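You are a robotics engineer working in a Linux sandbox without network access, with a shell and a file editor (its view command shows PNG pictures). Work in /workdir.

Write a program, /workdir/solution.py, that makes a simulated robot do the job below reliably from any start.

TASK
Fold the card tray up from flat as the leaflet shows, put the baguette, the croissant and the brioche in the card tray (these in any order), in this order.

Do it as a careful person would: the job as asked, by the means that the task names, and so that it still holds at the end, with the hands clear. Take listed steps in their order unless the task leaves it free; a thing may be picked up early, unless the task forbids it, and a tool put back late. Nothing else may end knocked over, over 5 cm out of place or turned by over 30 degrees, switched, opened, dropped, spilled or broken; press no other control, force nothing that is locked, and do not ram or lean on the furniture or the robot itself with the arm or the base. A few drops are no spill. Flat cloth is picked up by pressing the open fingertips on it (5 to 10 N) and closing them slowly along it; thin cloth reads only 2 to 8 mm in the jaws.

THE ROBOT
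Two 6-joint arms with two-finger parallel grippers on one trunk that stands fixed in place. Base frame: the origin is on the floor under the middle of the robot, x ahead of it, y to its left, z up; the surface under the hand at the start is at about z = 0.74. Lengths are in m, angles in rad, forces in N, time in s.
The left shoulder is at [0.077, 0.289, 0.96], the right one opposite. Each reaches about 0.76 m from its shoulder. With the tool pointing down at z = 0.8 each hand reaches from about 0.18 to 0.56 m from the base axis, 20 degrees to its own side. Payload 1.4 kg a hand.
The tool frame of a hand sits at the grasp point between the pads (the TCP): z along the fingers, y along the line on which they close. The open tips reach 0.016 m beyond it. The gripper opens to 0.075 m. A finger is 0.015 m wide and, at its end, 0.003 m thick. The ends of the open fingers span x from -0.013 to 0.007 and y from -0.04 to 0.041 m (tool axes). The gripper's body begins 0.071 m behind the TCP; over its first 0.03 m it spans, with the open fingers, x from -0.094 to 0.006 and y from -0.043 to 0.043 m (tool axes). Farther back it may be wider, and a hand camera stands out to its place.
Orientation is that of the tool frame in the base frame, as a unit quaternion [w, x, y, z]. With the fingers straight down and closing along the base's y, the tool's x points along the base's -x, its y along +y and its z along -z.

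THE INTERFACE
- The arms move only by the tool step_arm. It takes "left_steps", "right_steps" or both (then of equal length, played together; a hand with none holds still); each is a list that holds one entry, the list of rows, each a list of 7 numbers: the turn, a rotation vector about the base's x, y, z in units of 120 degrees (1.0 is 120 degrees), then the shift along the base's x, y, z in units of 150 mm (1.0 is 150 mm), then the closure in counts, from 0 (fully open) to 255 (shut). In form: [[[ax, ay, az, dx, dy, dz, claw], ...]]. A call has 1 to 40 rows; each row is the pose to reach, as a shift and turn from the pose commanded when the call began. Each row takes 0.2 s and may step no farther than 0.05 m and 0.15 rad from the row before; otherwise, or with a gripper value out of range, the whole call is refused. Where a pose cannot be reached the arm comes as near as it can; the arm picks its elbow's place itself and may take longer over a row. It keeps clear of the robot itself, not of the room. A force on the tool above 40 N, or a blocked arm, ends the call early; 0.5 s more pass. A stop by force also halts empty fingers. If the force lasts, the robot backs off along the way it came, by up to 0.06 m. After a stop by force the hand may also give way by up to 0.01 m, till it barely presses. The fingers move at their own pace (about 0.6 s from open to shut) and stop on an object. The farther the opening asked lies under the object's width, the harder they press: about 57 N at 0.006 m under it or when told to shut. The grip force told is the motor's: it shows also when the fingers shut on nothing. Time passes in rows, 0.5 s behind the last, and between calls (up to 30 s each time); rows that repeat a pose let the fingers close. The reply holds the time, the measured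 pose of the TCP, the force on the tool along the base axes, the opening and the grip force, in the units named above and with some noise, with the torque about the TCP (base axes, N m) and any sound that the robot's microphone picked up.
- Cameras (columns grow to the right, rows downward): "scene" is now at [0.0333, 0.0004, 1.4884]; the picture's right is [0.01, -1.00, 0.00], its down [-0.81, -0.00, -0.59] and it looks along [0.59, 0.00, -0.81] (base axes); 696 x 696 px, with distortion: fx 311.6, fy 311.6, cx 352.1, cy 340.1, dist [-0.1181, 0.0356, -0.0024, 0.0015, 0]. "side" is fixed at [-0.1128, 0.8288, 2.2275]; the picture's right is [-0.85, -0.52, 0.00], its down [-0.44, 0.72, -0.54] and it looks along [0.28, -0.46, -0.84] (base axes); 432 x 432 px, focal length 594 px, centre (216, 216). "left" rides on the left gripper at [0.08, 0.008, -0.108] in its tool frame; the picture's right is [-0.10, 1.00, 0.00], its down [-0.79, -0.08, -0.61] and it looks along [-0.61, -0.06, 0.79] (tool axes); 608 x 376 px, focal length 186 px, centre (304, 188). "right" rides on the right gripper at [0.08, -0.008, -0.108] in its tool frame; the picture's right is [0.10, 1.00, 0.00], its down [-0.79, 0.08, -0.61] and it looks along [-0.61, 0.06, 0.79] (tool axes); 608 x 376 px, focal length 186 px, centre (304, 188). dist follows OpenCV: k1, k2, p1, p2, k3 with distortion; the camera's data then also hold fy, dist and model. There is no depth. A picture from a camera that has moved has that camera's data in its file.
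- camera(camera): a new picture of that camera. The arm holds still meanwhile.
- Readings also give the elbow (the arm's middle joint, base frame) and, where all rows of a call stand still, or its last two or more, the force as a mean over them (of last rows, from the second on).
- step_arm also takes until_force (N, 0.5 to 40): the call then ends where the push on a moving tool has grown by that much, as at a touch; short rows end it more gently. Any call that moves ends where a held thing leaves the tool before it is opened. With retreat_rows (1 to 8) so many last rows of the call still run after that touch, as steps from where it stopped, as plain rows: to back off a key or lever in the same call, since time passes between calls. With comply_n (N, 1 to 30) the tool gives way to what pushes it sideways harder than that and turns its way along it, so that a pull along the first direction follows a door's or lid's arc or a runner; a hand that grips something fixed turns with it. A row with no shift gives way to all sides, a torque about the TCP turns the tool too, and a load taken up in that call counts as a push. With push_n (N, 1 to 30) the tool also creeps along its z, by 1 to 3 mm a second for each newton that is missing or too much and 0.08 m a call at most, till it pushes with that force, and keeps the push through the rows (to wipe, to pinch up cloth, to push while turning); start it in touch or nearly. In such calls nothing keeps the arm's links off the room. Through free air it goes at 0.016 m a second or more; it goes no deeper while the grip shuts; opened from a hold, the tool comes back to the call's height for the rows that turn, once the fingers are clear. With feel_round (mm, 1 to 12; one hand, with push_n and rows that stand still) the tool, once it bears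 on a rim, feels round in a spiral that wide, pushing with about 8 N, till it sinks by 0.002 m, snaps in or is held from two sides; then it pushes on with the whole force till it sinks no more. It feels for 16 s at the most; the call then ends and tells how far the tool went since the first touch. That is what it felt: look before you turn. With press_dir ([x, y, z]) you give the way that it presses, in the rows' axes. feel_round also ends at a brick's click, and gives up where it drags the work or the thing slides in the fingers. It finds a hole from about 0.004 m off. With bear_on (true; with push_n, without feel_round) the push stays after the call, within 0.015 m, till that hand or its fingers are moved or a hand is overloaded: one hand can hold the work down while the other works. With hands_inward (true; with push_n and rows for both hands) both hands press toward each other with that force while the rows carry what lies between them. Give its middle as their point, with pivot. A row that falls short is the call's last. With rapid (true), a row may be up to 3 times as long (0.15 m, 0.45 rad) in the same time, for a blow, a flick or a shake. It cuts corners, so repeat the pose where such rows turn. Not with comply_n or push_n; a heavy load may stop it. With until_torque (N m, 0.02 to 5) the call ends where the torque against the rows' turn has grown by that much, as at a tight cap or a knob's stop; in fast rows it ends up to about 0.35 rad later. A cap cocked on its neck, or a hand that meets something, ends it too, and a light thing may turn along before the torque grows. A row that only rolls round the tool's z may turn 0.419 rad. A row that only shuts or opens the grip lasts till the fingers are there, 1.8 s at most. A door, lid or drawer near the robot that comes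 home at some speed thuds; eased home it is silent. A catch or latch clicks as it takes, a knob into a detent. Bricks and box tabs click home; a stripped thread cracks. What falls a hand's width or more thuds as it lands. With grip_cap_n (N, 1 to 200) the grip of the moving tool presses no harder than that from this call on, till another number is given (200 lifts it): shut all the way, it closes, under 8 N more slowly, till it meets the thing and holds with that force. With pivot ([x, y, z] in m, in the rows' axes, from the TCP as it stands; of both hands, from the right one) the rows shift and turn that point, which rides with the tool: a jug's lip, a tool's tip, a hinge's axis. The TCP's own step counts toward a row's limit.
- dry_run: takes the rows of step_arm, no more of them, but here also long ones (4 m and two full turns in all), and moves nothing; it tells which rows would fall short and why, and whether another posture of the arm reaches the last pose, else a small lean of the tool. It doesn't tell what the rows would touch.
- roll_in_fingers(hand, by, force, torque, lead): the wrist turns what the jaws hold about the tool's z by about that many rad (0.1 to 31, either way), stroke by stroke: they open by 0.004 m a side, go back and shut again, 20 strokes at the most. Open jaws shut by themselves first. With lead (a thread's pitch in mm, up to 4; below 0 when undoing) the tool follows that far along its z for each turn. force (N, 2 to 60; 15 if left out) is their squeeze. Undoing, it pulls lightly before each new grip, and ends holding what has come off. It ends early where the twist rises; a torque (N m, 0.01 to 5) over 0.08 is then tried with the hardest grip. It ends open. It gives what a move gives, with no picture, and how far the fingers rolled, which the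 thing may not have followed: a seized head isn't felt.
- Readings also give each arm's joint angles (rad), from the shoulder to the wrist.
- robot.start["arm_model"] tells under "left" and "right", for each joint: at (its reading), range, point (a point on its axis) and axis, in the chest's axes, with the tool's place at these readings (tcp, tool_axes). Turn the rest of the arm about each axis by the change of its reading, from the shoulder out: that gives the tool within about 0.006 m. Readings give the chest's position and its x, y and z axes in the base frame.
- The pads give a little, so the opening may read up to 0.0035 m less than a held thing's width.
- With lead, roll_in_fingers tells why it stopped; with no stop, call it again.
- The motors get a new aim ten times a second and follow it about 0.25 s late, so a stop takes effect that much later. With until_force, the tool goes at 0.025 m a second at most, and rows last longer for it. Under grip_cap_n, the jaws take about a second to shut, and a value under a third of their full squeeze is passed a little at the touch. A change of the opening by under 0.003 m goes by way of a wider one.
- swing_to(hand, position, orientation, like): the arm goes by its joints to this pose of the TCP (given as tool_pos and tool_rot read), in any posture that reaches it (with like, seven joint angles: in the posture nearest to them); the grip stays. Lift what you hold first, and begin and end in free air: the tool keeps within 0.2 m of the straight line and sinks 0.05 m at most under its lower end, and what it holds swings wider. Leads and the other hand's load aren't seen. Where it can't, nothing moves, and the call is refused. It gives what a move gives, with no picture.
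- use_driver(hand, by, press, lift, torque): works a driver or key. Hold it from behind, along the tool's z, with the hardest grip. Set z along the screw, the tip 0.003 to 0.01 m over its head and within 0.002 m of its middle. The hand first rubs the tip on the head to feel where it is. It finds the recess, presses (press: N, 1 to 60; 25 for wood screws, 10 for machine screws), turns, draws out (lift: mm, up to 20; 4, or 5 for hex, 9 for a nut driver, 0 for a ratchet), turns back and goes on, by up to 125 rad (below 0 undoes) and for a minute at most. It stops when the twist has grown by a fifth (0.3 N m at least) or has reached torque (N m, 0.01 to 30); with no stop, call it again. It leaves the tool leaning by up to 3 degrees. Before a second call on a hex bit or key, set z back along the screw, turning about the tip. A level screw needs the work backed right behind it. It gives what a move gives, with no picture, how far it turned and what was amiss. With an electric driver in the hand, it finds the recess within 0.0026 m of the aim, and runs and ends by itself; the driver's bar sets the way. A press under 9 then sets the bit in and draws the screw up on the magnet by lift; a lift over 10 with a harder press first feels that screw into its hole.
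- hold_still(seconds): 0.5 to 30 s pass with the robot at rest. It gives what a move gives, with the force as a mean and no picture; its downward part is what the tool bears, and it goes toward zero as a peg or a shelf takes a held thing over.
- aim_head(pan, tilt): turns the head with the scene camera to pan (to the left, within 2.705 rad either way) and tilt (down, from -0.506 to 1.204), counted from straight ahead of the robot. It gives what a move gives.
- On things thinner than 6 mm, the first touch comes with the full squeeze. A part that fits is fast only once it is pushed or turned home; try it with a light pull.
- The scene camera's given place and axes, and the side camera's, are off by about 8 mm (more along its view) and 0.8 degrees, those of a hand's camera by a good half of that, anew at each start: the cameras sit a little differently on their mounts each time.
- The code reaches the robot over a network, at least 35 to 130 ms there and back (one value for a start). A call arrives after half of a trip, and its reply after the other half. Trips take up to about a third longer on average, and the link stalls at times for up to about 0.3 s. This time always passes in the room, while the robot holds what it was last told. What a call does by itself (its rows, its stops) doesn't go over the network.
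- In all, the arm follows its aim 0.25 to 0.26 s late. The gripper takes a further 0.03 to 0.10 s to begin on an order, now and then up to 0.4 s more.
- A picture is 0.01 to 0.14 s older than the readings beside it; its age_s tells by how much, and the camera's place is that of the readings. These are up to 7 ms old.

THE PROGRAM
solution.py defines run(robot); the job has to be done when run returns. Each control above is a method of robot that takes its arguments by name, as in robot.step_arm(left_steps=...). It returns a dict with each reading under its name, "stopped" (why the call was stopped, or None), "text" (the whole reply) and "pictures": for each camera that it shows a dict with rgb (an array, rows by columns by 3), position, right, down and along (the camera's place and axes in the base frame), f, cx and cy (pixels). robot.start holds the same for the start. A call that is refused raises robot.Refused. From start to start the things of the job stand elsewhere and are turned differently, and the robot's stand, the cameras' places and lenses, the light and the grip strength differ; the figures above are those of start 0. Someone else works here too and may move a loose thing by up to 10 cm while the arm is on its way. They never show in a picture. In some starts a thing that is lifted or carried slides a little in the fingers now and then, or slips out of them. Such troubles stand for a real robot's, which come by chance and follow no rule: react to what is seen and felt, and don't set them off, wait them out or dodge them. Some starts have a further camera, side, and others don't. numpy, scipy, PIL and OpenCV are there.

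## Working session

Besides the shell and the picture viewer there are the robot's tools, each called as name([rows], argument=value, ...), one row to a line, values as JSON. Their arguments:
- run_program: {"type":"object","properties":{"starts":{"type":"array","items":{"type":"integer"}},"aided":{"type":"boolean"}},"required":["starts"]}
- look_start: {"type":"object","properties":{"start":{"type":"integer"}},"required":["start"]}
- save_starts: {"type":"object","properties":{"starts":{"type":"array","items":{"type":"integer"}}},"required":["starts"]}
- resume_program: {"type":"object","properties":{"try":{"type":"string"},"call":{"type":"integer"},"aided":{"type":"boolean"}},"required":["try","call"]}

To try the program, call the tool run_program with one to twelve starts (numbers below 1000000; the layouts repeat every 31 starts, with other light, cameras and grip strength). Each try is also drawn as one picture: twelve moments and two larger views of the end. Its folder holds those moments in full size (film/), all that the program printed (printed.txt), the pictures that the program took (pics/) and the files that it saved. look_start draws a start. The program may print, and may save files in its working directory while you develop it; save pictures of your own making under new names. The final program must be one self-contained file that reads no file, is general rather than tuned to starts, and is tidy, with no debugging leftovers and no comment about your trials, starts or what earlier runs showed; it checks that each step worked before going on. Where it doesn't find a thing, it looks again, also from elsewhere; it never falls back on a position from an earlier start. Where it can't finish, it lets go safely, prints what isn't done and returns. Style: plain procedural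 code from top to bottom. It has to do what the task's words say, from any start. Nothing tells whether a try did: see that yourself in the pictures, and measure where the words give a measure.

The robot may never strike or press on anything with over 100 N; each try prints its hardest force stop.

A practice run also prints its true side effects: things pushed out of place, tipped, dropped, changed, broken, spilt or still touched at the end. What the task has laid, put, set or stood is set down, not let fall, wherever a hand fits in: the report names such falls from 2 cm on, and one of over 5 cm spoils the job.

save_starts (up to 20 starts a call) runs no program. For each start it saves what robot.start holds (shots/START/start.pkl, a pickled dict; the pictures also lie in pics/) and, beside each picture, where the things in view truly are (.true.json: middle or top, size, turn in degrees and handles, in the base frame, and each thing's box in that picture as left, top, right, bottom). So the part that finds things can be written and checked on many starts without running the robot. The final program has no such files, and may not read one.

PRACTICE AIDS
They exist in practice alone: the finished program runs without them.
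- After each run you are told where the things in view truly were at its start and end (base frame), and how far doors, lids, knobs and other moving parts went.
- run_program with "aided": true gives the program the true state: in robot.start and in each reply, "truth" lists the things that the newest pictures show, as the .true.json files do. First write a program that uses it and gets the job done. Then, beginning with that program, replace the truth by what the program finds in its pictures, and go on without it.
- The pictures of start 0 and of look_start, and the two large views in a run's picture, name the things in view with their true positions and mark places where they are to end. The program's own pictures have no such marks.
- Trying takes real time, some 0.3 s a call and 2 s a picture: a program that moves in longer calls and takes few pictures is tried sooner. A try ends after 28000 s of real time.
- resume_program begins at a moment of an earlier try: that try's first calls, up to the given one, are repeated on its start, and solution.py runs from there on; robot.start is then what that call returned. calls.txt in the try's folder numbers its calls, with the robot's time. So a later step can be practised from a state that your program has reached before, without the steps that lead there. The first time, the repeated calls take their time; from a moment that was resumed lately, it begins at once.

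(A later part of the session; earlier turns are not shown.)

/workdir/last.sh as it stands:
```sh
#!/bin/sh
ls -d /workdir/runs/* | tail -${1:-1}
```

run_program(starts=[1,2,7,11,24,4,23,29,0,10,16,13], aided=true)

```text
start 1: the program ran to its end; ended at 836 s after 757 calls; force stops 0; side effects: none; picture: runs/085_start1/film.png
truly, at the start (base frame, m): card tray middle [0.413, 0.098, 0.741], turned -84.0 degrees; baguette middle [0.496, -0.276, 0.77], turned -59.0 degrees; card tray inside top [0.417, 0.098, 0.742], turned -84.0 degrees; croissant middle [0.587, -0.426, 0.771], turned -59.0 degrees; brioche middle [0.515, -0.365, 0.78], turned -59.0 degrees; card tray front wall middle [0.303, 0.086, 0.741], turned to 0.0 degrees (shut 90.0, open 0.0); card tray right front ear middle [0.32, -0.061, 0.741], turned to 0.0 degrees (shut 90.0, open 0.0); card tray right outer wall middle [0.427, -0.035, 0.741], turned to 0.0 degrees (shut 90.0, open 0.0); card tray right wall top middle [0.43, -0.059, 0.741], turned to 0.0 degrees (shut 90.0, open 0.0); card tray right inner wall middle [0.432, -0.083, 0.741], turned to 0.0 degrees (shut 90.0, open 0.0); card tray left front ear middle [0.289, 0.233, 0.741], turned to 0.0 degrees (shut 90.0, open 0.0); card tray left outer wall middle [0.4, 0.23, 0.741], turned to 0.0 degrees (shut 90.0, open 0.0); card tray left wall top middle [0.397, 0.254, 0.741], turned to 0.0 degrees (shut 90.0, open 0.0); card tray back wall middle [0.523, 0.109, 0.741], turned to 0.0 degrees (shut 90.0, open 0.0); card tray right back ear middle [0.537, -0.038, 0.741], turned to 0.0 degrees (shut 90.0, open 0.0); card tray left inner wall middle [0.394, 0.278, 0.741], turned to 0.0 degrees (shut 90.0, open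 0.0)
truly, at the end (base frame, m): card tray middle [0.381, 0.029, 0.741], turned -87.0 degrees; baguette middle [0.419, 0.039, 0.76], turned 5.0 degrees; card tray inside top [0.385, 0.029, 0.742], turned -87.0 degrees; croissant middle [0.587, -0.426, 0.771], turned -59.0 degrees; brioche middle [0.515, -0.365, 0.78], turned -59.0 degrees; wooden bread board middle [0.542, -0.351, 0.746], turned -59.0 degrees; card tray right back ear middle [0.437, -0.076, 0.764], turned to 89.7 degrees (shut 90.0, open 0.0); card tray right wall top middle [0.387, -0.079, 0.785], turned to 89.6 degrees (shut 90.0, open 0.0); card tray right outer wall middle [0.387, -0.082, 0.763], turned to 89.3 degrees (shut 90.0, open 0.0); card tray right inner wall middle [0.387, -0.076, 0.763], turned to 89.5 degrees (shut 90.0, open 0.0); card tray right front ear middle [0.337, -0.082, 0.764], turned to 89.6 degrees (shut 90.0, open 0.0); card tray left front ear middle [0.324, 0.135, 0.764], turned to 89.6 degrees (shut 90.0, open 0.0); card tray left wall top middle [0.375, 0.138, 0.785], turned to 88.7 degrees (shut 90.0, open 0.0)
truly, parts that move: card tray front wall turns from 90 (shut) to 0 (open) degrees: 0 at the start, 0 to 145.5 on the way, 86 at the end; card tray right front ear turns from 90 (shut) to 0 (open) degrees: 0 at the start, -18.8 to 158.6 on the way, 89.6 at the end; card tray right outer wall turns from 90 (shut) to 0 (open) degrees: 0 at the start, -0.1 to 89.8 on the way, 89.3 at the end; card tray right wall top turns from 90 (shut) to 0 (open) degrees: 0 at the start, 0 to 134.4 on the way, 89.6 at the end; card tray right inner wall turns from 90 (shut) to 0 (open) degrees: 0 at the start, -6.3 to 108.7 on the way, 89.5 at the end; card tray left front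 ear turns from 90 (shut) to 0 (open) degrees: 0 at the start, -14.9 to 169.1 on the way, 89.6 at the end; card tray left outer wall turns from 90 (shut) to 0 (open) degrees: 0 at the start, -4.8 to 90.7 on the way, 89.3 at the end; card tray left wall top turns from 90 (shut) to 0 (open) degrees: 0 at the start, -0.5 to 142.1 on the way, 88.7 at the end
Not done: the croissant is not in the tray; the brioche is not in the tray

start 2: the program ran to its end; ended at 806 s after 770 calls; force stops 0; side effects: none; picture: runs/085_start2/film.png
truly, at the start (base frame, m): card tray middle [0.482, 0.202, 0.741], turned 85.0 degrees; baguette middle [0.509, -0.163, 0.77], turned -121.0 degrees; card tray inside top [0.478, 0.202, 0.742], turned 85.0 degrees; croissant middle [0.418, -0.313, 0.771], turned -121.0 degrees; brioche middle [0.439, -0.221, 0.78], turned -121.0 degrees; card tray left back ear middle [0.36, 0.065, 0.741], turned to 0.0 degrees (shut 90.0, open 0.0); card tray back wall middle [0.372, 0.212, 0.741], turned to 0.0 degrees (shut 90.0, open 0.0); card tray left wall top middle [0.467, 0.045, 0.741], turned to 0.0 degrees (shut 90.0, open 0.0); card tray left outer wall middle [0.47, 0.07, 0.741], turned to 0.0 degrees (shut 90.0, open 0.0); card tray left inner wall middle [0.465, 0.021, 0.741], turned to 0.0 degrees (shut 90.0, open 0.0); wooden bread board middle [0.463, -0.238, 0.746], turned -121.0 degrees; card tray right back ear middle [0.387, 0.359, 0.741], turned to 0.0 degrees (shut 90.0, open 0.0); card tray left front ear middle [0.577, 0.045, 0.741], turned to 0.0 degrees (shut 90.0, open 0.0); card tray right outer wall middle [0.494, 0.334, 0.741], turned to 0.0 degrees (shut 90.0, open 0.0); card tray front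 wall middle [0.592, 0.192, 0.741], turned to 0.0 degrees (shut 90.0, open 0.0)
truly, at the end (base frame, m): card tray middle [0.375, 0.074, 0.741], turned 91.0 degrees; baguette middle [0.419, 0.068, 0.76], turned 2.0 degrees; card tray inside top [0.371, 0.074, 0.742], turned 91.0 degrees; croissant middle [0.342, 0.11, 0.761], turned -3.0 degrees; brioche middle [0.361, -0.004, 0.77], turned -31.0 degrees; card tray right back ear middle [0.322, 0.182, 0.764], turned to 89.6 degrees (shut 90.0, open 0.0); card tray right wall top middle [0.373, 0.183, 0.785], turned to 87.7 degrees (shut 90.0, open 0.0); card tray right outer wall middle [0.373, 0.185, 0.763], turned to 89.3 degrees (shut 90.0, open 0.0); card tray right inner wall middle [0.373, 0.18, 0.764], turned to 91.4 degrees (shut 90.0, open 0.0); wooden bread board middle [0.463, -0.238, 0.746], turned -121.0 degrees; card tray right front ear middle [0.423, 0.184, 0.764], turned to 89.6 degrees (shut 90.0, open 0.0)
truly, parts that move: card tray left back ear turns from 90 (shut) to 0 (open) degrees: 0 at the start, -9.8 to 157.7 on the way, 89.6 at the end; card tray back wall turns from 90 (shut) to 0 (open) degrees: 0 at the start, 0 to 142.1 on the way, 86.1 at the end; card tray left wall top turns from 90 (shut) to 0 (open) degrees: 0 at the start, -0.2 to 129.8 on the way, 87.6 at the end; card tray left outer wall turns from 90 (shut) to 0 (open) degrees: 0 at the start, -0.1 to 90.5 on the way, 89.3 at the end; card tray left inner wall turns from 90 (shut) to 0 (open) degrees: 0 at the start, -6.3 to 107.2 on the way, 91.5 at the end; card tray right back ear turns from 90 (shut) to 0 (open) degrees: 0 at the start, -5.4 to 162 on the way, 89.6 at the end; card tray left front ear turns from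 90 (shut) to 0 (open) degrees: 0 at the start, -10.4 to 162 on the way, 89.6 at the end; card tray right outer wall turns from 90 (shut) to 0 (open) degrees: 0 at the start, -2.4 to 90.6 on the way, 89.3 at the end
Done: the tray is folded and the three breads are in it.

start 7: the program ran to its end; ended at 966 s after 908 calls; force stops 1, the hardest at 40 N; side effects: none; picture: runs/085_start7/film.png
truly, at the start (base frame, m): card tray middle [0.507, 0.244, 0.741], turned -63.0 degrees; baguette middle [0.555, -0.245, 0.77], turned 167.0 degrees; card tray inside top [0.511, 0.246, 0.742], turned -63.0 degrees; croissant middle [0.384, -0.204, 0.771], turned 167.0 degrees; brioche middle [0.478, -0.196, 0.78], turned 167.0 degrees; wooden bread board middle [0.469, -0.224, 0.746], turned 167.0 degrees; card tray front wall middle [0.409, 0.194, 0.741], turned to 0.0 degrees (shut 90.0, open 0.0); card tray left front ear middle [0.343, 0.327, 0.741], turned to 0.0 degrees (shut 90.0, open 0.0); card tray right front ear middle [0.477, 0.063, 0.741], turned to 0.0 degrees (shut 90.0, open 0.0); card tray left outer wall middle [0.448, 0.363, 0.741], turned to 0.0 degrees (shut 90.0, open 0.0); card tray left wall top middle [0.437, 0.385, 0.741], turned to 0.0 degrees (shut 90.0, open 0.0); card tray left inner wall middle [0.426, 0.406, 0.741], turned to 0.0 degrees (shut 90.0, open 0.0); card tray right outer wall middle [0.567, 0.126, 0.741], turned to 0.0 degrees (shut 90.0, open 0.0); card tray right wall top middle [0.578, 0.104, 0.741], turned to 0.0 degrees (shut 90.0, open 0.0); card tray right inner wall middle [0.589, 0.083, 0.741], turned to 0.0 degrees (shut 90.0, open 0.0); card tray back wall middle [0.606, 0.294, 0.741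], turned to 0.0 degrees (shut 90.0, open 0.0)
truly, at the end (base frame, m): card tray middle [0.404, 0.077, 0.741], turned -88.0 degrees; baguette middle [0.44, 0.068, 0.761], turned 17.0 degrees; card tray inside top [0.408, 0.077, 0.742], turned -88.0 degrees; croissant middle [0.364, 0.084, 0.761], turned 176.0 degrees; brioche middle [0.392, 0.001, 0.77], turned -103.0 degrees; card tray left front ear middle [0.349, 0.184, 0.764], turned to 89.6 degrees (shut 90.0, open 0.0); card tray left wall top middle [0.4, 0.186, 0.785], turned to 87.7 degrees (shut 90.0, open 0.0); card tray left outer wall middle [0.4, 0.188, 0.763], turned to 89.3 degrees (shut 90.0, open 0.0); card tray left inner wall middle [0.4, 0.183, 0.764], turned to 91.4 degrees (shut 90.0, open 0.0); wooden bread board middle [0.47, -0.225, 0.746], turned 167.0 degrees; card tray left back ear middle [0.45, 0.188, 0.764], turned to 89.6 degrees (shut 90.0, open 0.0)
truly, parts that move: card tray front wall turns from 90 (shut) to 0 (open) degrees: 0 at the start, 0 to 145.6 on the way, 85.8 at the end; card tray left front ear turns from 90 (shut) to 0 (open) degrees: 0 at the start, -19.5 to 172 on the way, 89.6 at the end; card tray right front ear turns from 90 (shut) to 0 (open) degrees: 0 at the start, -18.9 to 153.2 on the way, 89.6 at the end; card tray left outer wall turns from 90 (shut) to 0 (open) degrees: 0 at the start, -6.1 to 90.7 on the way, 89.3 at the end; card tray left wall top turns from 90 (shut) to 0 (open) degrees: 0 at the start, -0.4 to 127.5 on the way, 87.7 at the end; card tray left inner wall turns from 90 (shut) to 0 (open) degrees: 0 at the start, -6.3 to 108.4 on the way, 91.4 at the end; card tray right outer wall turns from 90 (shut) to 0 (open) degrees: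 0 at the start, -0.1 to 90.6 on the way, 89.3 at the end; card tray right wall top turns from 90 (shut) to 0 (open) degrees: 0 at the start, 0 to 126.1 on the way, 91 at the end
Done: the tray is folded and the three breads are in it.

start 11: the program ran to its end; ended at 813 s after 756 calls; force stops 0; side effects: none; picture: runs/085_start11/film.png
truly, at the start (base frame, m): card tray middle [0.407, 0.211, 0.741], turned -115.0 degrees; baguette middle [0.299, -0.279, 0.77], turned 28.0 degrees; card tray inside top [0.411, 0.209, 0.742], turned -115.0 degrees; croissant middle [0.454, -0.196, 0.771], turned 28.0 degrees; brioche middle [0.389, -0.264, 0.78], turned 28.0 degrees; card tray right outer wall middle [0.35, 0.091, 0.741], turned to 0.0 degrees (shut 90.0, open 0.0); card tray right front ear middle [0.245, 0.124, 0.741], turned to 0.0 degrees (shut 90.0, open 0.0); card tray right wall top middle [0.34, 0.069, 0.741], turned to 0.0 degrees (shut 90.0, open 0.0); card tray right inner wall middle [0.33, 0.047, 0.741], turned to 0.0 degrees (shut 90.0, open 0.0); wooden bread board middle [0.377, -0.237, 0.746], turned 28.0 degrees; card tray front wall middle [0.307, 0.258, 0.741], turned to 0.0 degrees (shut 90.0, open 0.0); card tray right back ear middle [0.442, 0.03, 0.741], turned to 0.0 degrees (shut 90.0, open 0.0); card tray back wall middle [0.507, 0.163, 0.741], turned to 0.0 degrees (shut 90.0, open 0.0); card tray left outer wall middle [0.464, 0.331, 0.741], turned to 0.0 degrees (shut 90.0, open 0.0); card tray left front ear middle [0.372, 0.391, 0.741], turned to 0.0 degrees (shut 90.0, open 0.0); card tray left wall top middle [0.475, 0.353, 0.741], turned to 0.0 degrees (shut 90.0, open 0.0)
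truly, at the end (base frame, m): card tray middle [0.376, 0.059, 0.741], turned -90.0 degrees; baguette middle [0.417, 0.044, 0.76], turned -178.0 degrees; card tray inside top [0.38, 0.059, 0.742], turned -90.0 degrees; croissant middle [0.329, 0.093, 0.761], turned 169.0 degrees; brioche middle [0.339, -0.019, 0.774], turned 120.0 degrees; wooden bread board middle [0.377, -0.237, 0.746], turned 28.0 degrees; card tray left front ear middle [0.327, 0.168, 0.764], turned to 89.6 degrees (shut 90.0, open 0.0); card tray left wall top middle [0.377, 0.168, 0.785], turned to 88.6 degrees (shut 90.0, open 0.0); card tray left outer wall middle [0.377, 0.17, 0.763], turned to 89.3 degrees (shut 90.0, open 0.0); card tray left inner wall middle [0.377, 0.165, 0.763], turned to 90.4 degrees (shut 90.0, open 0.0); card tray left back ear middle [0.427, 0.167, 0.764], turned to 89.6 degrees (shut 90.0, open 0.0)
truly, parts that move: card tray right outer wall turns from 90 (shut) to 0 (open) degrees: 0 at the start, -0.1 to 90.8 on the way, 89.3 at the end; card tray right front ear turns from 90 (shut) to 0 (open) degrees: 0 at the start, -19.1 to 156 on the way, 89.6 at the end; card tray right wall top turns from 90 (shut) to 0 (open) degrees: 0 at the start, 0 to 130.4 on the way, 91.4 at the end; card tray right inner wall turns from 90 (shut) to 0 (open) degrees: 0 at the start, -6.2 to 105.6 on the way, 87.7 at the end; card tray front wall turns from 90 (shut) to 0 (open) degrees: 0 at the start, 0 to 145.9 on the way, 86.1 at the end; card tray right back ear turns from 90 (shut) to 0 (open) degrees: 0 at the start, -17.6 to 171.2 on the way, 89.6 at the end; card tray back wall turns from 90 (shut) to 0 (open) degrees: 0 at the start, 0 to 145.1 on the way, 86.2 at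 the end; card tray left outer wall turns from 90 (shut) to 0 (open) degrees: 0 at the start, -5.5 to 90.2 on the way, 89.3 at the end
Done: the tray is folded and the three breads are in it.

start 24: the program ran to its end; ended at 347 s after 335 calls; force stops 0; side effects: none; picture: runs/085_start24/film.png
truly, at the start (base frame, m): card tray middle [0.517, 0.196, 0.741], turned 70.0 degrees; baguette middle [0.467, -0.244, 0.77], turned -19.0 degrees; card tray inside top [0.513, 0.198, 0.742], turned 70.0 degrees; croissant middle [0.632, -0.301, 0.771], turned -19.0 degrees; brioche middle [0.538, -0.3, 0.78], turned -19.0 degrees; card tray left back ear middle [0.363, 0.095, 0.741], turned to 0.0 degrees (shut 90.0, open 0.0); card tray left wall top middle [0.462, 0.049, 0.741], turned to 0.0 degrees (shut 90.0, open 0.0); card tray left inner wall middle [0.454, 0.026, 0.741], turned to 0.0 degrees (shut 90.0, open 0.0); card tray left outer wall middle [0.471, 0.072, 0.741], turned to 0.0 degrees (shut 90.0, open 0.0); card tray back wall middle [0.413, 0.235, 0.741], turned to 0.0 degrees (shut 90.0, open 0.0); card tray left front ear middle [0.568, 0.02, 0.741], turned to 0.0 degrees (shut 90.0, open 0.0); card tray right back ear middle [0.466, 0.373, 0.741], turned to 0.0 degrees (shut 90.0, open 0.0); card tray front wall middle [0.621, 0.158, 0.741], turned to 0.0 degrees (shut 90.0, open 0.0); card tray right outer wall middle [0.563, 0.321, 0.741], turned to 0.0 degrees (shut 90.0, open 0.0); wooden bread board middle [0.55, -0.273, 0.746], turned -19.0 degrees; card tray right wall top middle [0.572, 0.344, 0.741], turned to 0.0 degrees (shut 90.0, open 0.0)
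truly, at the end (base frame, m): card tray middle [0.384, 0.107, 0.741], turned 88.0 degrees; baguette middle [0.467, -0.244, 0.77], turned -19.0 degrees; card tray inside top [0.38, 0.108, 0.742], turned 88.0 degrees; croissant middle [0.632, -0.301, 0.771], turned -19.0 degrees; brioche middle [0.538, -0.3, 0.78], turned -19.0 degrees; card tray right inner wall middle [0.39, 0.289, 0.741], turned to 0.4 degrees (shut 90.0, open 0.0); card tray right back ear middle [0.335, 0.22, 0.767], turned to 86.6 degrees (shut 90.0, open 0.0); card tray right wall top middle [0.389, 0.265, 0.741], turned to 0.1 degrees (shut 90.0, open 0.0); card tray right outer wall middle [0.388, 0.24, 0.741], turned to 0.0 degrees (shut 90.0, open 0.0); card tray right front ear middle [0.439, 0.218, 0.766], turned to 85.2 degrees (shut 90.0, open 0.0)
truly, parts that move: card tray left back ear turns from 90 (shut) to 0 (open) degrees: 0 at the start, -12.6 to 0 on the way, -0.9 at the end; card tray left wall top turns from 90 (shut) to 0 (open) degrees: 0 at the start, -0.1 to 0.3 on the way, 0.2 at the end; card tray left inner wall turns from 90 (shut) to 0 (open) degrees: 0 at the start, 0 to 0.1 on the way, 0.1 at the end; card tray left outer wall turns from 90 (shut) to 0 (open) degrees: 0 at the start, -0.1 to 1.2 on the way, 0.4 at the end; card tray back wall turns from 90 (shut) to 0 (open) degrees: 0 at the start, 0 to 143.5 on the way, 81.4 at the end; card tray left front ear turns from 90 (shut) to 0 (open) degrees: 0 at the start, -18.7 to 1.2 on the way, -6.3 at the end; card tray right back ear turns from 90 (shut) to 0 (open) degrees: 0 at the start, -3.8 to 169.3 on the way, 86.6 at the end; card tray front wall turns from 90 (shut) to 0 (open) degrees: 0 at the start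, 0 to 145.3 on the way, 84.1 at the end
Not done: the tray is not folded; no bread is in it; the two hands cannot both reach the tray

start 4: the program ran to its end; ended at 958 s after 909 calls; force stops 1, the hardest at 43 N; side effects: none; picture: runs/085_start4/film.png
truly, at the start (base frame, m): card tray middle [0.522, 0.214, 0.741], turned -105.0 degrees; baguette middle [0.444, -0.098, 0.77], turned -55.0 degrees; card tray inside top [0.526, 0.213, 0.742], turned -105.0 degrees; croissant middle [0.543, -0.242, 0.771], turned -55.0 degrees; brioche middle [0.468, -0.185, 0.78], turned -55.0 degrees; card tray right front ear middle [0.378, 0.1, 0.741], turned to 0.0 degrees (shut 90.0, open 0.0); card tray front wall middle [0.415, 0.243, 0.741], turned to 0.0 degrees (shut 90.0, open 0.0); card tray right outer wall middle [0.487, 0.086, 0.741], turned to 0.0 degrees (shut 90.0, open 0.0); card tray right wall top middle [0.481, 0.062, 0.741], turned to 0.0 degrees (shut 90.0, open 0.0); card tray right inner wall middle [0.474, 0.039, 0.741], turned to 0.0 degrees (shut 90.0, open 0.0); card tray left front ear middle [0.456, 0.386, 0.741], turned to 0.0 degrees (shut 90.0, open 0.0); card tray right back ear middle [0.588, 0.043, 0.741], turned to 0.0 degrees (shut 90.0, open 0.0); card tray left outer wall middle [0.557, 0.342, 0.741], turned to 0.0 degrees (shut 90.0, open 0.0); card tray back wall middle [0.629, 0.185, 0.741], turned to 0.0 degrees (shut 90.0, open 0.0); card tray left wall top middle [0.563, 0.366, 0.741], turned to 0.0 degrees (shut 90.0, open 0.0); card tray left inner wall middle [0.57, 0.389, 0.741], turned to 0.0 degrees (shut 90.0, open 0.0)
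truly, at the end (base frame, m): card tray middle [0.382, 0.129, 0.741], turned -85.0 degrees; baguette middle [0.412, 0.139, 0.76], turned 4.0 degrees; card tray inside top [0.386, 0.129, 0.742], turned -85.0 degrees; croissant middle [0.334, 0.181, 0.767], turned 68.0 degrees; brioche middle [0.343, 0.048, 0.77], turned 34.0 degrees; card tray left front ear middle [0.322, 0.232, 0.764], turned to 89.6 degrees (shut 90.0, open 0.0); card tray left wall top middle [0.373, 0.237, 0.785], turned to 88.3 degrees (shut 90.0, open 0.0); card tray left outer wall middle [0.372, 0.239, 0.763], turned to 89.3 degrees (shut 90.0, open 0.0); card tray left inner wall middle [0.373, 0.234, 0.764], turned to 90.8 degrees (shut 90.0, open 0.0); card tray left back ear middle [0.423, 0.242, 0.764], turned to 89.6 degrees (shut 90.0, open 0.0); card tray front wall middle [0.293, 0.121, 0.763], turned to 85.7 degrees (shut 90.0, open 0.0)
truly, parts that move: card tray right front ear turns from 90 (shut) to 0 (open) degrees: 0 at the start, -11.1 to 160.1 on the way, 89.6 at the end; card tray front wall turns from 90 (shut) to 0 (open) degrees: 0 at the start, 0 to 142.7 on the way, 85.7 at the end; card tray right outer wall turns from 90 (shut) to 0 (open) degrees: 0 at the start, -0.1 to 90.6 on the way, 89.3 at the end; card tray right wall top turns from 90 (shut) to 0 (open) degrees: 0 at the start, 0 to 134.9 on the way, 91.2 at the end; card tray right inner wall turns from 90 (shut) to 0 (open) degrees: 0 at the start, -6.4 to 101.7 on the way, 87.9 at the end; card tray left front ear turns from 90 (shut) to 0 (open) degrees: 0 at the start, -22.7 to 168 on the way, 89.6 at the end; card tray right back ear turns from 90 (shut) to 0 (open) degrees: 0 at the start, -12.3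 to 164.4 on the way, 89.6 at the end; card tray left outer wall turns from 90 (shut) to 0 (open) degrees: 0 at the start, -1.6 to 90.5 on the way, 89.3 at the end
Done: the tray is folded and the three breads are in it.

start 23: the program ran to its end; ended at 1075 s after 922 calls; force stops 1, the hardest at 40 N; side effects: bread board was pushed out of place; picture: runs/085_start23/film.png
truly, at the start (base frame, m): card tray middle [0.502, 0.284, 0.741], turned -98.0 degrees; baguette middle [0.501, -0.147, 0.77], turned 98.0 degrees; card tray inside top [0.506, 0.283, 0.742], turned -98.0 degrees; croissant middle [0.477, 0.026, 0.771], turned 98.0 degrees; brioche middle [0.519, -0.058, 0.78], turned 98.0 degrees; card tray right front ear middle [0.374, 0.152, 0.741], turned to 0.0 degrees (shut 90.0, open 0.0); card tray front wall middle [0.392, 0.299, 0.741], turned to 0.0 degrees (shut 90.0, open 0.0); card tray right outer wall middle [0.484, 0.152, 0.741], turned to 0.0 degrees (shut 90.0, open 0.0); card tray right wall top middle [0.481, 0.128, 0.741], turned to 0.0 degrees (shut 90.0, open 0.0); card tray right inner wall middle [0.477, 0.104, 0.741], turned to 0.0 degrees (shut 90.0, open 0.0); card tray left front ear middle [0.414, 0.445, 0.741], turned to 0.0 degrees (shut 90.0, open 0.0); card tray right back ear middle [0.59, 0.122, 0.741], turned to 0.0 degrees (shut 90.0, open 0.0); card tray left outer wall middle [0.52, 0.416, 0.741], turned to 0.0 degrees (shut 90.0, open 0.0); card tray back wall middle [0.612, 0.269, 0.741], turned to 0.0 degrees (shut 90.0, open 0.0); card tray left wall top middle [0.523, 0.44, 0.741], turned to 0.0 degrees (shut 90.0, open 0.0); wooden bread board middle [0.489, -0.06, 0.746],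 turned 98.0 degrees
truly, at the end (base frame, m): card tray middle [0.461, 0.226, 0.741], turned -83.0 degrees; baguette middle [0.537, -0.126, 0.77], turned 73.0 degrees; card tray inside top [0.465, 0.227, 0.742], turned -83.0 degrees; croissant middle [0.477, -0.063, 0.771], turned 99.0 degrees; brioche middle [0.553, -0.084, 0.78], turned 112.0 degrees; wooden bread board middle [0.511, -0.152, 0.746], turned 107.0 degrees; card tray right wall top middle [0.474, 0.118, 0.785], turned to 87.3 degrees (shut 90.0, open 0.0); card tray right front ear middle [0.424, 0.112, 0.764], turned to 89.6 degrees (shut 90.0, open 0.0); card tray right outer wall middle [0.474, 0.116, 0.763], turned to 89.3 degrees (shut 90.0, open 0.0); card tray right inner wall middle [0.474, 0.121, 0.764], turned to 91.7 degrees (shut 90.0, open 0.0); card tray right back ear middle [0.524, 0.124, 0.764], turned to 89.6 degrees (shut 90.0, open 0.0); card tray front wall middle [0.372, 0.216, 0.763], turned to 86.0 degrees (shut 90.0, open 0.0); card tray back wall middle [0.551, 0.237, 0.763], turned to 86.1 degrees (shut 90.0, open 0.0); card tray left wall top middle [0.449, 0.334, 0.785], turned to 88.2 degrees (shut 90.0, open 0.0); card tray left front ear middle [0.399, 0.328, 0.764], turned to 89.6 degrees (shut 90.0, open 0.0); card tray left inner wall middle [0.449, 0.331, 0.764], turned to 90.9 degrees (shut 90.0, open 0.0)
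truly, parts that move: card tray right front ear turns from 90 (shut) to 0 (open) degrees: 0 at the start, -12.4 to 152.1 on the way, 89.6 at the end; card tray front wall turns from 90 (shut) to 0 (open) degrees: 0 at the start, 0 to 143.3 on the way, 86 at the end; card tray right outer wall turns from 90 (shut) to 0 (open) degrees: 0 at the start, -0.1 to 90.6 on the way, 89.3 at the end; card tray right wall top turns from 90 (shut) to 0 (open) degrees: 0 at the start, -0.1 to 125.7 on the way, 87.3 at the end; card tray right inner wall turns from 90 (shut) to 0 (open) degrees: 0 at the start, -5.9 to 109.6 on the way, 91.7 at the end; card tray left front ear turns from 90 (shut) to 0 (open) degrees: 0 at the start, -27.7 to 172 on the way, 89.6 at the end; card tray right back ear turns from 90 (shut) to 0 (open) degrees: 0 at the start, -12.8 to 161.3 on the way, 89.6 at the end; card tray left outer wall turns from 90 (shut) to 0 (open) degrees: 0 at the start, -0.9 to 90.6 on the way, 89.3 at the end
Not done: the baguette is not in the tray; the croissant is not in the tray; the brioche is not in the tray

start 29: the program ran to its end; ended at 595 s after 542 calls; force stops 0; side effects: card tray back is still touched; picture: runs/085_start29/film.png
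truly, at the start (base frame, m): card tray middle [0.523, 0.311, 0.741], turned -64.0 degrees; baguette middle [0.627, -0.101, 0.77], turned -133.0 degrees; card tray inside top [0.527, 0.313, 0.742], turned -64.0 degrees; croissant middle [0.508, -0.229, 0.771], turned -133.0 degrees; brioche middle [0.546, -0.143, 0.78], turned -133.0 degrees; card tray front wall middle [0.424, 0.262, 0.741], turned to 0.0 degrees (shut 90.0, open 0.0); card tray right front ear middle [0.491, 0.13, 0.741], turned to 0.0 degrees (shut 90.0, open 0.0); card tray left front ear middle [0.359, 0.395, 0.741], turned to 0.0 degrees (shut 90.0, open 0.0); card tray right outer wall middle [0.582, 0.192, 0.741], turned to 0.0 degrees (shut 90.0, open 0.0); card tray right wall top middle [0.593, 0.17, 0.741], turned to 0.0 degrees (shut 90.0, open 0.0); card tray left outer wall middle [0.464, 0.43, 0.741], turned to 0.0 degrees (shut 90.0, open 0.0); card tray right inner wall middle [0.604, 0.149, 0.741], turned to 0.0 degrees (shut 90.0, open 0.0); card tray left wall top middle [0.453, 0.452, 0.741], turned to 0.0 degrees (shut 90.0, open 0.0); card tray left inner wall middle [0.442, 0.473, 0.741], turned to 0.0 degrees (shut 90.0, open 0.0); card tray back wall middle [0.622, 0.361, 0.741], turned to 0.0 degrees (shut 90.0, open 0.0); card tray right back ear middle [0.687, 0.227, 0.741], turned to 0.0 degrees (shut 90.0, open 0.0)
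truly, at the end (base frame, m): card tray middle [0.179, 0.143, 0.089], turned -53.0 degrees; baguette middle [0.627, -0.101, 0.77], turned -133.0 degrees; card tray inside top [0.176, 0.14, 0.091], turned -53.0 degrees; croissant middle [0.508, -0.229, 0.771], turned -133.0 degrees; brioche middle [0.546, -0.143, 0.78], turned -133.0 degrees
truly, parts that move: card tray front wall turns from 90 (shut) to 0 (open) degrees: 0 at the start, 0 to 141 on the way, 85.4 at the end; card tray right front ear turns from 90 (shut) to 0 (open) degrees: 0 at the start, -7.5 to 160.8 on the way, 89.6 at the end; card tray left front ear turns from 90 (shut) to 0 (open) degrees: 0 at the start, -0.6 to 162.6 on the way, 82.4 at the end; card tray right outer wall turns from 90 (shut) to 0 (open) degrees: 0 at the start, -0.1 to 91.5 on the way, 89.3 at the end; card tray right wall top turns from 90 (shut) to 0 (open) degrees: 0 at the start, -0.1 to 133.5 on the way, 90.3 at the end; card tray left outer wall turns from 90 (shut) to 0 (open) degrees: 0 at the start, -1.6 to 0.5 on the way, 0 at the end; card tray right inner wall turns from 90 (shut) to 0 (open) degrees: 0 at the start, -5.6 to 107.5 on the way, 88.8 at the end; card tray left wall top turns from 90 (shut) to 0 (open) degrees: 0 at the start, -0.3 to 1.5 on the way, 0.6 at the end
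Not done: the tray is not folded; no bread is in it; the bread board is out of reach

start 0: the program ran to its end; ended at 764 s after 717 calls; force stops 0; side effects: none; picture: runs/085_start0/film.png
truly, at the start (base frame, m): card tray middle [0.397, 0.194, 0.741], turned -101.0 degrees; baguette middle [0.378, -0.218, 0.77], turned -10.0 degrees; card tray inside top [0.401, 0.193, 0.742], turned -101.0 degrees; croissant middle [0.551, -0.247, 0.771], turned -10.0 degrees; brioche middle [0.458, -0.262, 0.78], turned -10.0 degrees; card tray right front ear middle [0.263, 0.069, 0.741], turned to 0.0 degrees (shut 90.0, open 0.0); card tray right outer wall middle [0.373, 0.064, 0.741], turned to 0.0 degrees (shut 90.0, open 0.0); card tray right wall top middle [0.368, 0.04, 0.741], turned to 0.0 degrees (shut 90.0, open 0.0); card tray right inner wall middle [0.364, 0.016, 0.741], turned to 0.0 degrees (shut 90.0, open 0.0); wooden bread board middle [0.465, -0.233, 0.746], turned -10.0 degrees; card tray front wall middle [0.289, 0.215, 0.741], turned to 0.0 degrees (shut 90.0, open 0.0); card tray right back ear middle [0.477, 0.028, 0.741], turned to 0.0 degrees (shut 90.0, open 0.0); card tray back wall middle [0.506, 0.174, 0.741], turned to 0.0 degrees (shut 90.0, open 0.0); card tray left outer wall middle [0.422, 0.325, 0.741], turned to 0.0 degrees (shut 90.0, open 0.0); card tray left front ear middle [0.318, 0.36, 0.741], turned to 0.0 degrees (shut 90.0, open 0.0); card tray left wall top middle [0.427, 0.349, 0.741], turned to 0.0 degrees (shut 90.0, open 0.0)
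truly, at the end (base frame, m): card tray middle [0.366, 0.058, 0.741], turned -92.0 degrees; baguette middle [0.412, 0.042, 0.76], turned -1.0 degrees; card tray inside top [0.37, 0.057, 0.742], turned -92.0 degrees; croissant middle [0.319, 0.113, 0.761], turned 17.0 degrees; brioche middle [0.315, -0.017, 0.77], turned 80.0 degrees; card tray left front ear middle [0.318, 0.168, 0.765], turned to 89.6 degrees (shut 90.0, open 0.0); card tray left wall top middle [0.369, 0.166, 0.785], turned to 88.5 degrees (shut 90.0, open 0.0); card tray left outer wall middle [0.369, 0.169, 0.763], turned to 89.3 degrees (shut 90.0, open 0.0); card tray left inner wall middle [0.369, 0.163, 0.764], turned to 90.6 degrees (shut 90.0, open 0.0); wooden bread board middle [0.465, -0.233, 0.746], turned -10.0 degrees; card tray left back ear middle [0.419, 0.165, 0.764], turned to 89.7 degrees (shut 90.0, open 0.0)
truly, parts that move: card tray right front ear turns from 90 (shut) to 0 (open) degrees: 0 at the start, -27.5 to 156.4 on the way, 89.6 at the end; card tray right outer wall turns from 90 (shut) to 0 (open) degrees: 0 at the start, -0.1 to 89.8 on the way, 89.3 at the end; card tray right wall top turns from 90 (shut) to 0 (open) degrees: 0 at the start, 0 to 136 on the way, 88.7 at the end; card tray right inner wall turns from 90 (shut) to 0 (open) degrees: 0 at the start, -6.3 to 108.2 on the way, 90.3 at the end; card tray front wall turns from 90 (shut) to 0 (open) degrees: 0 at the start, 0 to 148.5 on the way, 85.3 at the end; card tray right back ear turns from 90 (shut) to 0 (open) degrees: 0 at the start, -17.3 to 161.4 on the way, 89.7 at the end; card tray back wall turns from 90 (shut) to 0 (open) degrees: 0 at the start, 0 to 144.4 on the way, 86.5 at the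 end; card tray left outer wall turns from 90 (shut) to 0 (open) degrees: 0 at the start, -4 to 90 on the way, 89.3 at the end
Done: the tray is folded and the three breads are in it.

start 10: the program ran to its end; ended at 816 s after 783 calls; force stops 0; side effects: none; picture: runs/085_start10/film.png
truly, at the start (base frame, m): card tray middle [0.423, 0.191, 0.741], turned -89.0 degrees; baguette middle [0.392, -0.198, 0.77], turned -36.0 degrees; card tray inside top [0.427, 0.191, 0.742], turned -89.0 degrees; croissant middle [0.534, -0.3, 0.771], turned -36.0 degrees; brioche middle [0.444, -0.273, 0.78], turned -36.0 degrees; card tray right front ear middle [0.316, 0.041, 0.741], turned to 0.0 degrees (shut 90.0, open 0.0); card tray front wall middle [0.312, 0.189, 0.741], turned to 0.0 degrees (shut 90.0, open 0.0); card tray right outer wall middle [0.425, 0.058, 0.741], turned to 0.0 degrees (shut 90.0, open 0.0); card tray right wall top middle [0.426, 0.034, 0.741], turned to 0.0 degrees (shut 90.0, open 0.0); card tray right inner wall middle [0.426, 0.01, 0.741], turned to 0.0 degrees (shut 90.0, open 0.0); card tray right back ear middle [0.534, 0.045, 0.741], turned to 0.0 degrees (shut 90.0, open 0.0); card tray back wall middle [0.533, 0.193, 0.741], turned to 0.0 degrees (shut 90.0, open 0.0); card tray left front ear middle [0.311, 0.337, 0.741], turned to 0.0 degrees (shut 90.0, open 0.0); card tray left outer wall middle [0.42, 0.324, 0.741], turned to 0.0 degrees (shut 90.0, open 0.0); card tray left wall top middle [0.42, 0.348, 0.741], turned to 0.0 degrees (shut 90.0, open 0.0); card tray left inner wall middle [0.419, 0.372, 0.741], turned to 0.0 degrees (shut 90.0, open 0.0)
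truly, at the end (base frame, m): card tray middle [0.387, 0.068, 0.741], turned -88.0 degrees; baguette middle [0.437, 0.055, 0.76], turned -3.0 degrees; card tray inside top [0.391, 0.068, 0.742], turned -88.0 degrees; croissant middle [0.348, 0.105, 0.761], turned -11.0 degrees; brioche middle [0.352, -0.011, 0.77], turned 54.0 degrees; card tray left front ear middle [0.333, 0.175, 0.764], turned to 89.6 degrees (shut 90.0, open 0.0); card tray left wall top middle [0.383, 0.177, 0.785], turned to 89.2 degrees (shut 90.0, open 0.0); card tray left outer wall middle [0.383, 0.179, 0.763], turned to 89.3 degrees (shut 90.0, open 0.0); wooden bread board middle [0.463, -0.249, 0.746], turned -36.0 degrees; card tray left inner wall middle [0.383, 0.174, 0.763], turned to 89.8 degrees (shut 90.0, open 0.0); card tray left back ear middle [0.434, 0.178, 0.764], turned to 89.7 degrees (shut 90.0, open 0.0)
truly, parts that move: card tray right front ear turns from 90 (shut) to 0 (open) degrees: 0 at the start, -20 to 163.4 on the way, 89.6 at the end; card tray front wall turns from 90 (shut) to 0 (open) degrees: 0 at the start, 0 to 145.9 on the way, 86.1 at the end; card tray right outer wall turns from 90 (shut) to 0 (open) degrees: 0 at the start, -0.1 to 90.7 on the way, 89.3 at the end; card tray right wall top turns from 90 (shut) to 0 (open) degrees: 0 at the start, 0 to 133.2 on the way, 89.6 at the end; card tray right inner wall turns from 90 (shut) to 0 (open) degrees: 0 at the start, -5.9 to 107.5 on the way, 89.4 at the end; card tray right back ear turns from 90 (shut) to 0 (open) degrees: 0 at the start, -19.7 to 165.8 on the way, 89.6 at the end; card tray back wall turns from 90 (shut) to 0 (open) degrees: 0 at the start, 0 to 145.8 on the way, 86.2 at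 the end; card tray left front ear turns from 90 (shut) to 0 (open) degrees: 0 at the start, -20.6 to 172 on the way, 89.6 at the end
Done: the tray is folded and the three breads are in it.

start 16: the program ran to its end; ended at 891 s after 821 calls; force stops 0; side effects: none; picture: runs/085_start16/film.png
truly, at the start (base frame, m): card tray middle [0.471, 0.235, 0.741], turned 104.0 degrees; baguette middle [0.552, -0.111, 0.77], turned -107.0 degrees; card tray inside top [0.467, 0.234, 0.742], turned 104.0 degrees; croissant middle [0.501, -0.279, 0.771], turned -107.0 degrees; brioche middle [0.498, -0.185, 0.78], turned -107.0 degrees; card tray back wall middle [0.363, 0.208, 0.741], turned to 0.0 degrees (shut 90.0, open 0.0); card tray left back ear middle [0.401, 0.064, 0.741], turned to 0.0 degrees (shut 90.0, open 0.0); card tray left outer wall middle [0.503, 0.106, 0.741], turned to 0.0 degrees (shut 90.0, open 0.0); card tray left wall top middle [0.509, 0.082, 0.741], turned to 0.0 degrees (shut 90.0, open 0.0); card tray right back ear middle [0.328, 0.351, 0.741], turned to 0.0 degrees (shut 90.0, open 0.0); card tray left inner wall middle [0.515, 0.059, 0.741], turned to 0.0 degrees (shut 90.0, open 0.0); card tray right outer wall middle [0.438, 0.364, 0.741], turned to 0.0 degrees (shut 90.0, open 0.0); card tray right wall top middle [0.432, 0.387, 0.741], turned to 0.0 degrees (shut 90.0, open 0.0); card tray front wall middle [0.578, 0.262, 0.741], turned to 0.0 degrees (shut 90.0, open 0.0); card tray right inner wall middle [0.426, 0.411, 0.741], turned to 0.0 degrees (shut 90.0, open 0.0); card tray left front ear middle [0.613, 0.118, 0.741], turned to 0.0 degrees (shut 90.0, open 0.0)
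truly, at the end (base frame, m): card tray middle [0.383, 0.108, 0.741], turned 100.0 degrees; baguette middle [0.447, 0.104, 0.76], turned 3.0 degrees; card tray inside top [0.379, 0.108, 0.742], turned 100.0 degrees; croissant middle [0.33, 0.139, 0.761], turned 15.0 degrees; brioche middle [0.345, 0.023, 0.77], turned -16.0 degrees; card tray right back ear middle [0.314, 0.207, 0.764], turned to 89.6 degrees (shut 90.0, open 0.0); card tray right wall top middle [0.364, 0.216, 0.785], turned to 88.9 degrees (shut 90.0, open 0.0); card tray right outer wall middle [0.364, 0.218, 0.763], turned to 89.3 degrees (shut 90.0, open 0.0); card tray right inner wall middle [0.365, 0.213, 0.763], turned to 90.2 degrees (shut 90.0, open 0.0); card tray right front ear middle [0.466, 0.262, 0.769], turned to 42.6 degrees (shut 90.0, open 0.0)
truly, parts that move: card tray back wall turns from 90 (shut) to 0 (open) degrees: 0 at the start, 0 to 146 on the way, 85.7 at the end; card tray left back ear turns from 90 (shut) to 0 (open) degrees: 0 at the start, -20.3 to 161.4 on the way, 89.6 at the end; card tray left outer wall turns from 90 (shut) to 0 (open) degrees: 0 at the start, -0.1 to 89.8 on the way, 89.3 at the end; card tray left wall top turns from 90 (shut) to 0 (open) degrees: 0 at the start, 0 to 130 on the way, 89.7 at the end; card tray right back ear turns from 90 (shut) to 0 (open) degrees: 0 at the start, -20.7 to 163.7 on the way, 89.6 at the end; card tray left inner wall turns from 90 (shut) to 0 (open) degrees: 0 at the start, -6.2 to 108 on the way, 89.4 at the end; card tray right outer wall turns from 90 (shut) to 0 (open) degrees: 0 at the start, -2.2 to 90.7 on the way, 89.3 at the end; card tray right wall top turns from 90 (shut) to 0 (open) degrees: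 0 at the start, -0.5 to 142 on the way, 88.9 at the end
Done: the tray is folded and the three breads are in it.

start 13: the program ran to its end; ended at 708 s after 658 calls; force stops 0; side effects: none; picture: runs/085_start13/film.png
truly, at the start (base frame, m): card tray middle [0.461, 0.179, 0.741], turned -119.0 degrees; baguette middle [0.332, -0.232, 0.77], turned 3.0 degrees; card tray inside top [0.465, 0.177, 0.742], turned -119.0 degrees; croissant middle [0.507, -0.224, 0.771], turned 3.0 degrees; brioche middle [0.42, -0.258, 0.78], turned 3.0 degrees; card tray right front ear middle [0.294, 0.101, 0.741], turned to 0.0 degrees (shut 90.0, open 0.0); wooden bread board middle [0.42, -0.228, 0.746], turned 3.0 degrees; card tray right outer wall middle [0.397, 0.062, 0.741], turned to 0.0 degrees (shut 90.0, open 0.0); card tray right wall top middle [0.386, 0.041, 0.741], turned to 0.0 degrees (shut 90.0, open 0.0); card tray right inner wall middle [0.374, 0.02, 0.741], turned to 0.0 degrees (shut 90.0, open 0.0); card tray front wall middle [0.364, 0.232, 0.741], turned to 0.0 degrees (shut 90.0, open 0.0); card tray right back ear middle [0.486, -0.004, 0.741], turned to 0.0 degrees (shut 90.0, open 0.0); card tray back wall middle [0.558, 0.125, 0.741], turned to 0.0 degrees (shut 90.0, open 0.0); card tray left front ear middle [0.437, 0.361, 0.741], turned to 0.0 degrees (shut 90.0, open 0.0); card tray left outer wall middle [0.525, 0.295, 0.741], turned to 0.0 degrees (shut 90.0, open 0.0); card tray left wall top middle [0.537, 0.317, 0.741], turned to 0.0 degrees (shut 90.0, open 0.0)
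truly, at the end (base frame, m): card tray middle [0.382, 0.048, 0.741], turned -89.0 degrees; baguette middle [0.419, 0.045, 0.76], turned -178.0 degrees; card tray inside top [0.386, 0.048, 0.742], turned -89.0 degrees; croissant middle [0.336, 0.083, 0.761], turned 175.0 degrees; brioche middle [0.342, -0.03, 0.77], turned 94.0 degrees; wooden bread board middle [0.42, -0.228, 0.746], turned 3.0 degrees; card tray left front ear middle [0.33, 0.156, 0.764], turned to 89.6 degrees (shut 90.0, open 0.0); card tray left wall top middle [0.381, 0.157, 0.785], turned to 87.4 degrees (shut 90.0, open 0.0); card tray left outer wall middle [0.381, 0.159, 0.763], turned to 89.3 degrees (shut 90.0, open 0.0); card tray left inner wall middle [0.381, 0.154, 0.764], turned to 91.6 degrees (shut 90.0, open 0.0); card tray left back ear middle [0.431, 0.157, 0.764], turned to 89.6 degrees (shut 90.0, open 0.0)
truly, parts that move: card tray right front ear turns from 90 (shut) to 0 (open) degrees: 0 at the start, -9.3 to 158.7 on the way, 89.6 at the end; card tray right outer wall turns from 90 (shut) to 0 (open) degrees: 0 at the start, -0.1 to 90.7 on the way, 89.3 at the end; card tray right wall top turns from 90 (shut) to 0 (open) degrees: 0 at the start, 0 to 135 on the way, 88.3 at the end; card tray right inner wall turns from 90 (shut) to 0 (open) degrees: 0 at the start, -5.8 to 109 on the way, 90.8 at the end; card tray front wall turns from 90 (shut) to 0 (open) degrees: 0 at the start, 0 to 141.8 on the way, 85.7 at the end; card tray right back ear turns from 90 (shut) to 0 (open) degrees: 0 at the start, -18 to 159 on the way, 89.6 at the end; card tray back wall turns from 90 (shut) to 0 (open) degrees: 0 at the start, 0 to 144.4 on the way, 86.1 at the end;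 card tray left front ear turns from 90 (shut) to 0 (open) degrees: 0 at the start, -1.5 to 158.8 on the way, 89.6 at the end
Done: the tray is folded and the three breads are in it.
```

```bash
cd /workdir; cp -r src dev/src_085; cat lg.sh; for k in 1 2 7 11 24 4 23 29 0 10 16 13; do echo "== $k"; grep -n "TROUBLE\|NOTE\|again\|ridge" runs/085_start$k/log.txt | grep -v "heard: a click$" | cut -c1-170; done
```

```text
#!/bin/sh
# lg.sh N [from-pattern] [more patterns to drop]
for r in $(/workdir/last.sh ${1:-1}); do echo "== $r"; sed -n "/${2:-.}/,\$p" $r/log.txt | grep -v "^   fit\|^  locate\|^calib\|^bias\|^shift\|^plan\|^survey${3}" | sed 's/np.float64//g; s/  */ /g' | uniq | cut -c1-140; done
== 1
162:  NOTE heard: click, click
200:  NOTE heard: click, click
253:TROUBLE the croissant is not where it was
264:TROUBLE the croissant is not where it was
274:TROUBLE the croissant is not where it was
287:TROUBLE the croissant is not where it was
297:TROUBLE the croissant is not where it was
307:TROUBLE the croissant is not where it was
318:TROUBLE the croissant is not where it was
328:TROUBLE the croissant is not where it was
338:TROUBLE the croissant is not where it was
348:TROUBLE the croissant is not where it was
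361:TROUBLE the croissant is not where it was
== 2
171:  NOTE heard: click, click
218:  NOTE heard: click, click
== 7
23:  NOTE right hand out of reach, approached as far as the arm can: row 34 (row 34: the arm would meet the robot's body; short by 0.009 m and 0.0 rad)
24:TROUBLE fold_wall a pose is out of reach
179:  NOTE heard: click, click
226:  NOTE heard: click, click
260:  NOTE stopped in row 2 (right hand): the force on the tool passed its limit at 40 N (the readings are from after the stop); the commanded pose is now the measured on
261:TROUBLE stopped in row 2 (right hand): the force on the tool passed its limit at 40 N (the readings are from after the stop); the commanded pose is now the measured o
281:  NOTE stopped in row 2 (right hand): the held thing left the tool; the commanded pose is now the measured one
301:TROUBLE put the tray is not where it was
322:TROUBLE put the tray is not where it was
342:TROUBLE put the tray is not where it was
== 11
162:  NOTE heard: click, click
211:  NOTE heard: click, click
== 24
107:TROUBLE fold_ears the two hands cannot both reach the tray
112:TROUBLE fold_ears the two hands cannot both reach the tray
117:TROUBLE fold_ears the two hands cannot both reach the tray
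122:TROUBLE fold_ears the two hands cannot both reach the tray
127:TROUBLE fold_ears the two hands cannot both reach the tray
== 4
50:  NOTE stopped in row 15 (left hand): the force on the tool passed its limit at 43 N (the readings are from after the stop); the commanded pose is now the measured one
51:TROUBLE fold_wall stopped in row 15 (left hand): the force on the tool passed its limit at 43 N (the readings are from after the stop); the commanded pose is now the m
226:  NOTE heard: click, click
263:  NOTE heard: click, click
== 23
59:  NOTE stopped in row 2 (right hand): the force on the tool passed its limit at 40 N (the readings are from after the stop); the commanded pose is now the measured one
60:TROUBLE fold_wall stopped in row 2 (right hand): the force on the tool passed its limit at 40 N (the readings are from after the stop); the commanded pose is now the m
190:  NOTE heard: click, click
236:  NOTE heard: click, click
309:TROUBLE the brioche is not where it was
321:TROUBLE the brioche is not where it was
333:TROUBLE the brioche is not where it was
345:TROUBLE the brioche is not where it was
357:TROUBLE the brioche is not where it was
369:TROUBLE the brioche is not where it was
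381:TROUBLE the brioche is not where it was
393:TROUBLE the brioche is not where it was
405:TROUBLE the brioche is not where it was
417:TROUBLE the brioche is not where it was
429:TROUBLE the brioche is not where it was
441:TROUBLE the brioche is not where it was
== 29
160:  NOTE heard: click, click
184:  NOTE heard: thud
189:TROUBLE fold_end the two hands cannot both reach the tray
193:TROUBLE fold_end the bread board is out of reach
197:TROUBLE fold_end the bread board is out of reach
201:TROUBLE fold_end the bread board is out of reach
205:TROUBLE fold_end the bread board is out of reach
== 0
155:  NOTE heard: click, click
193:  NOTE heard: click, click
== 10
172:  NOTE heard: click, click
210:  NOTE heard: click, click
251:  NOTE stopped in row 1 (right hand): the held thing left the tool; the commanded pose is now the measured one
== 16
166:  NOTE heard: click, click
212:  NOTE heard: click, click
270:TROUBLE put the tray is not where it was
288:TROUBLE put the tray is not where it was
306:TROUBLE put the tray is not where it was
== 13
151:  NOTE heard: click, click
188:  NOTE heard: click, click
208:  NOTE right hand out of reach, approached as far as the arm can: row 18 (row 18: the arm would meet the robot's body; short by 0.004 m and 0.0 rad)
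209:TROUBLE clear_up a pose is out of reach
```

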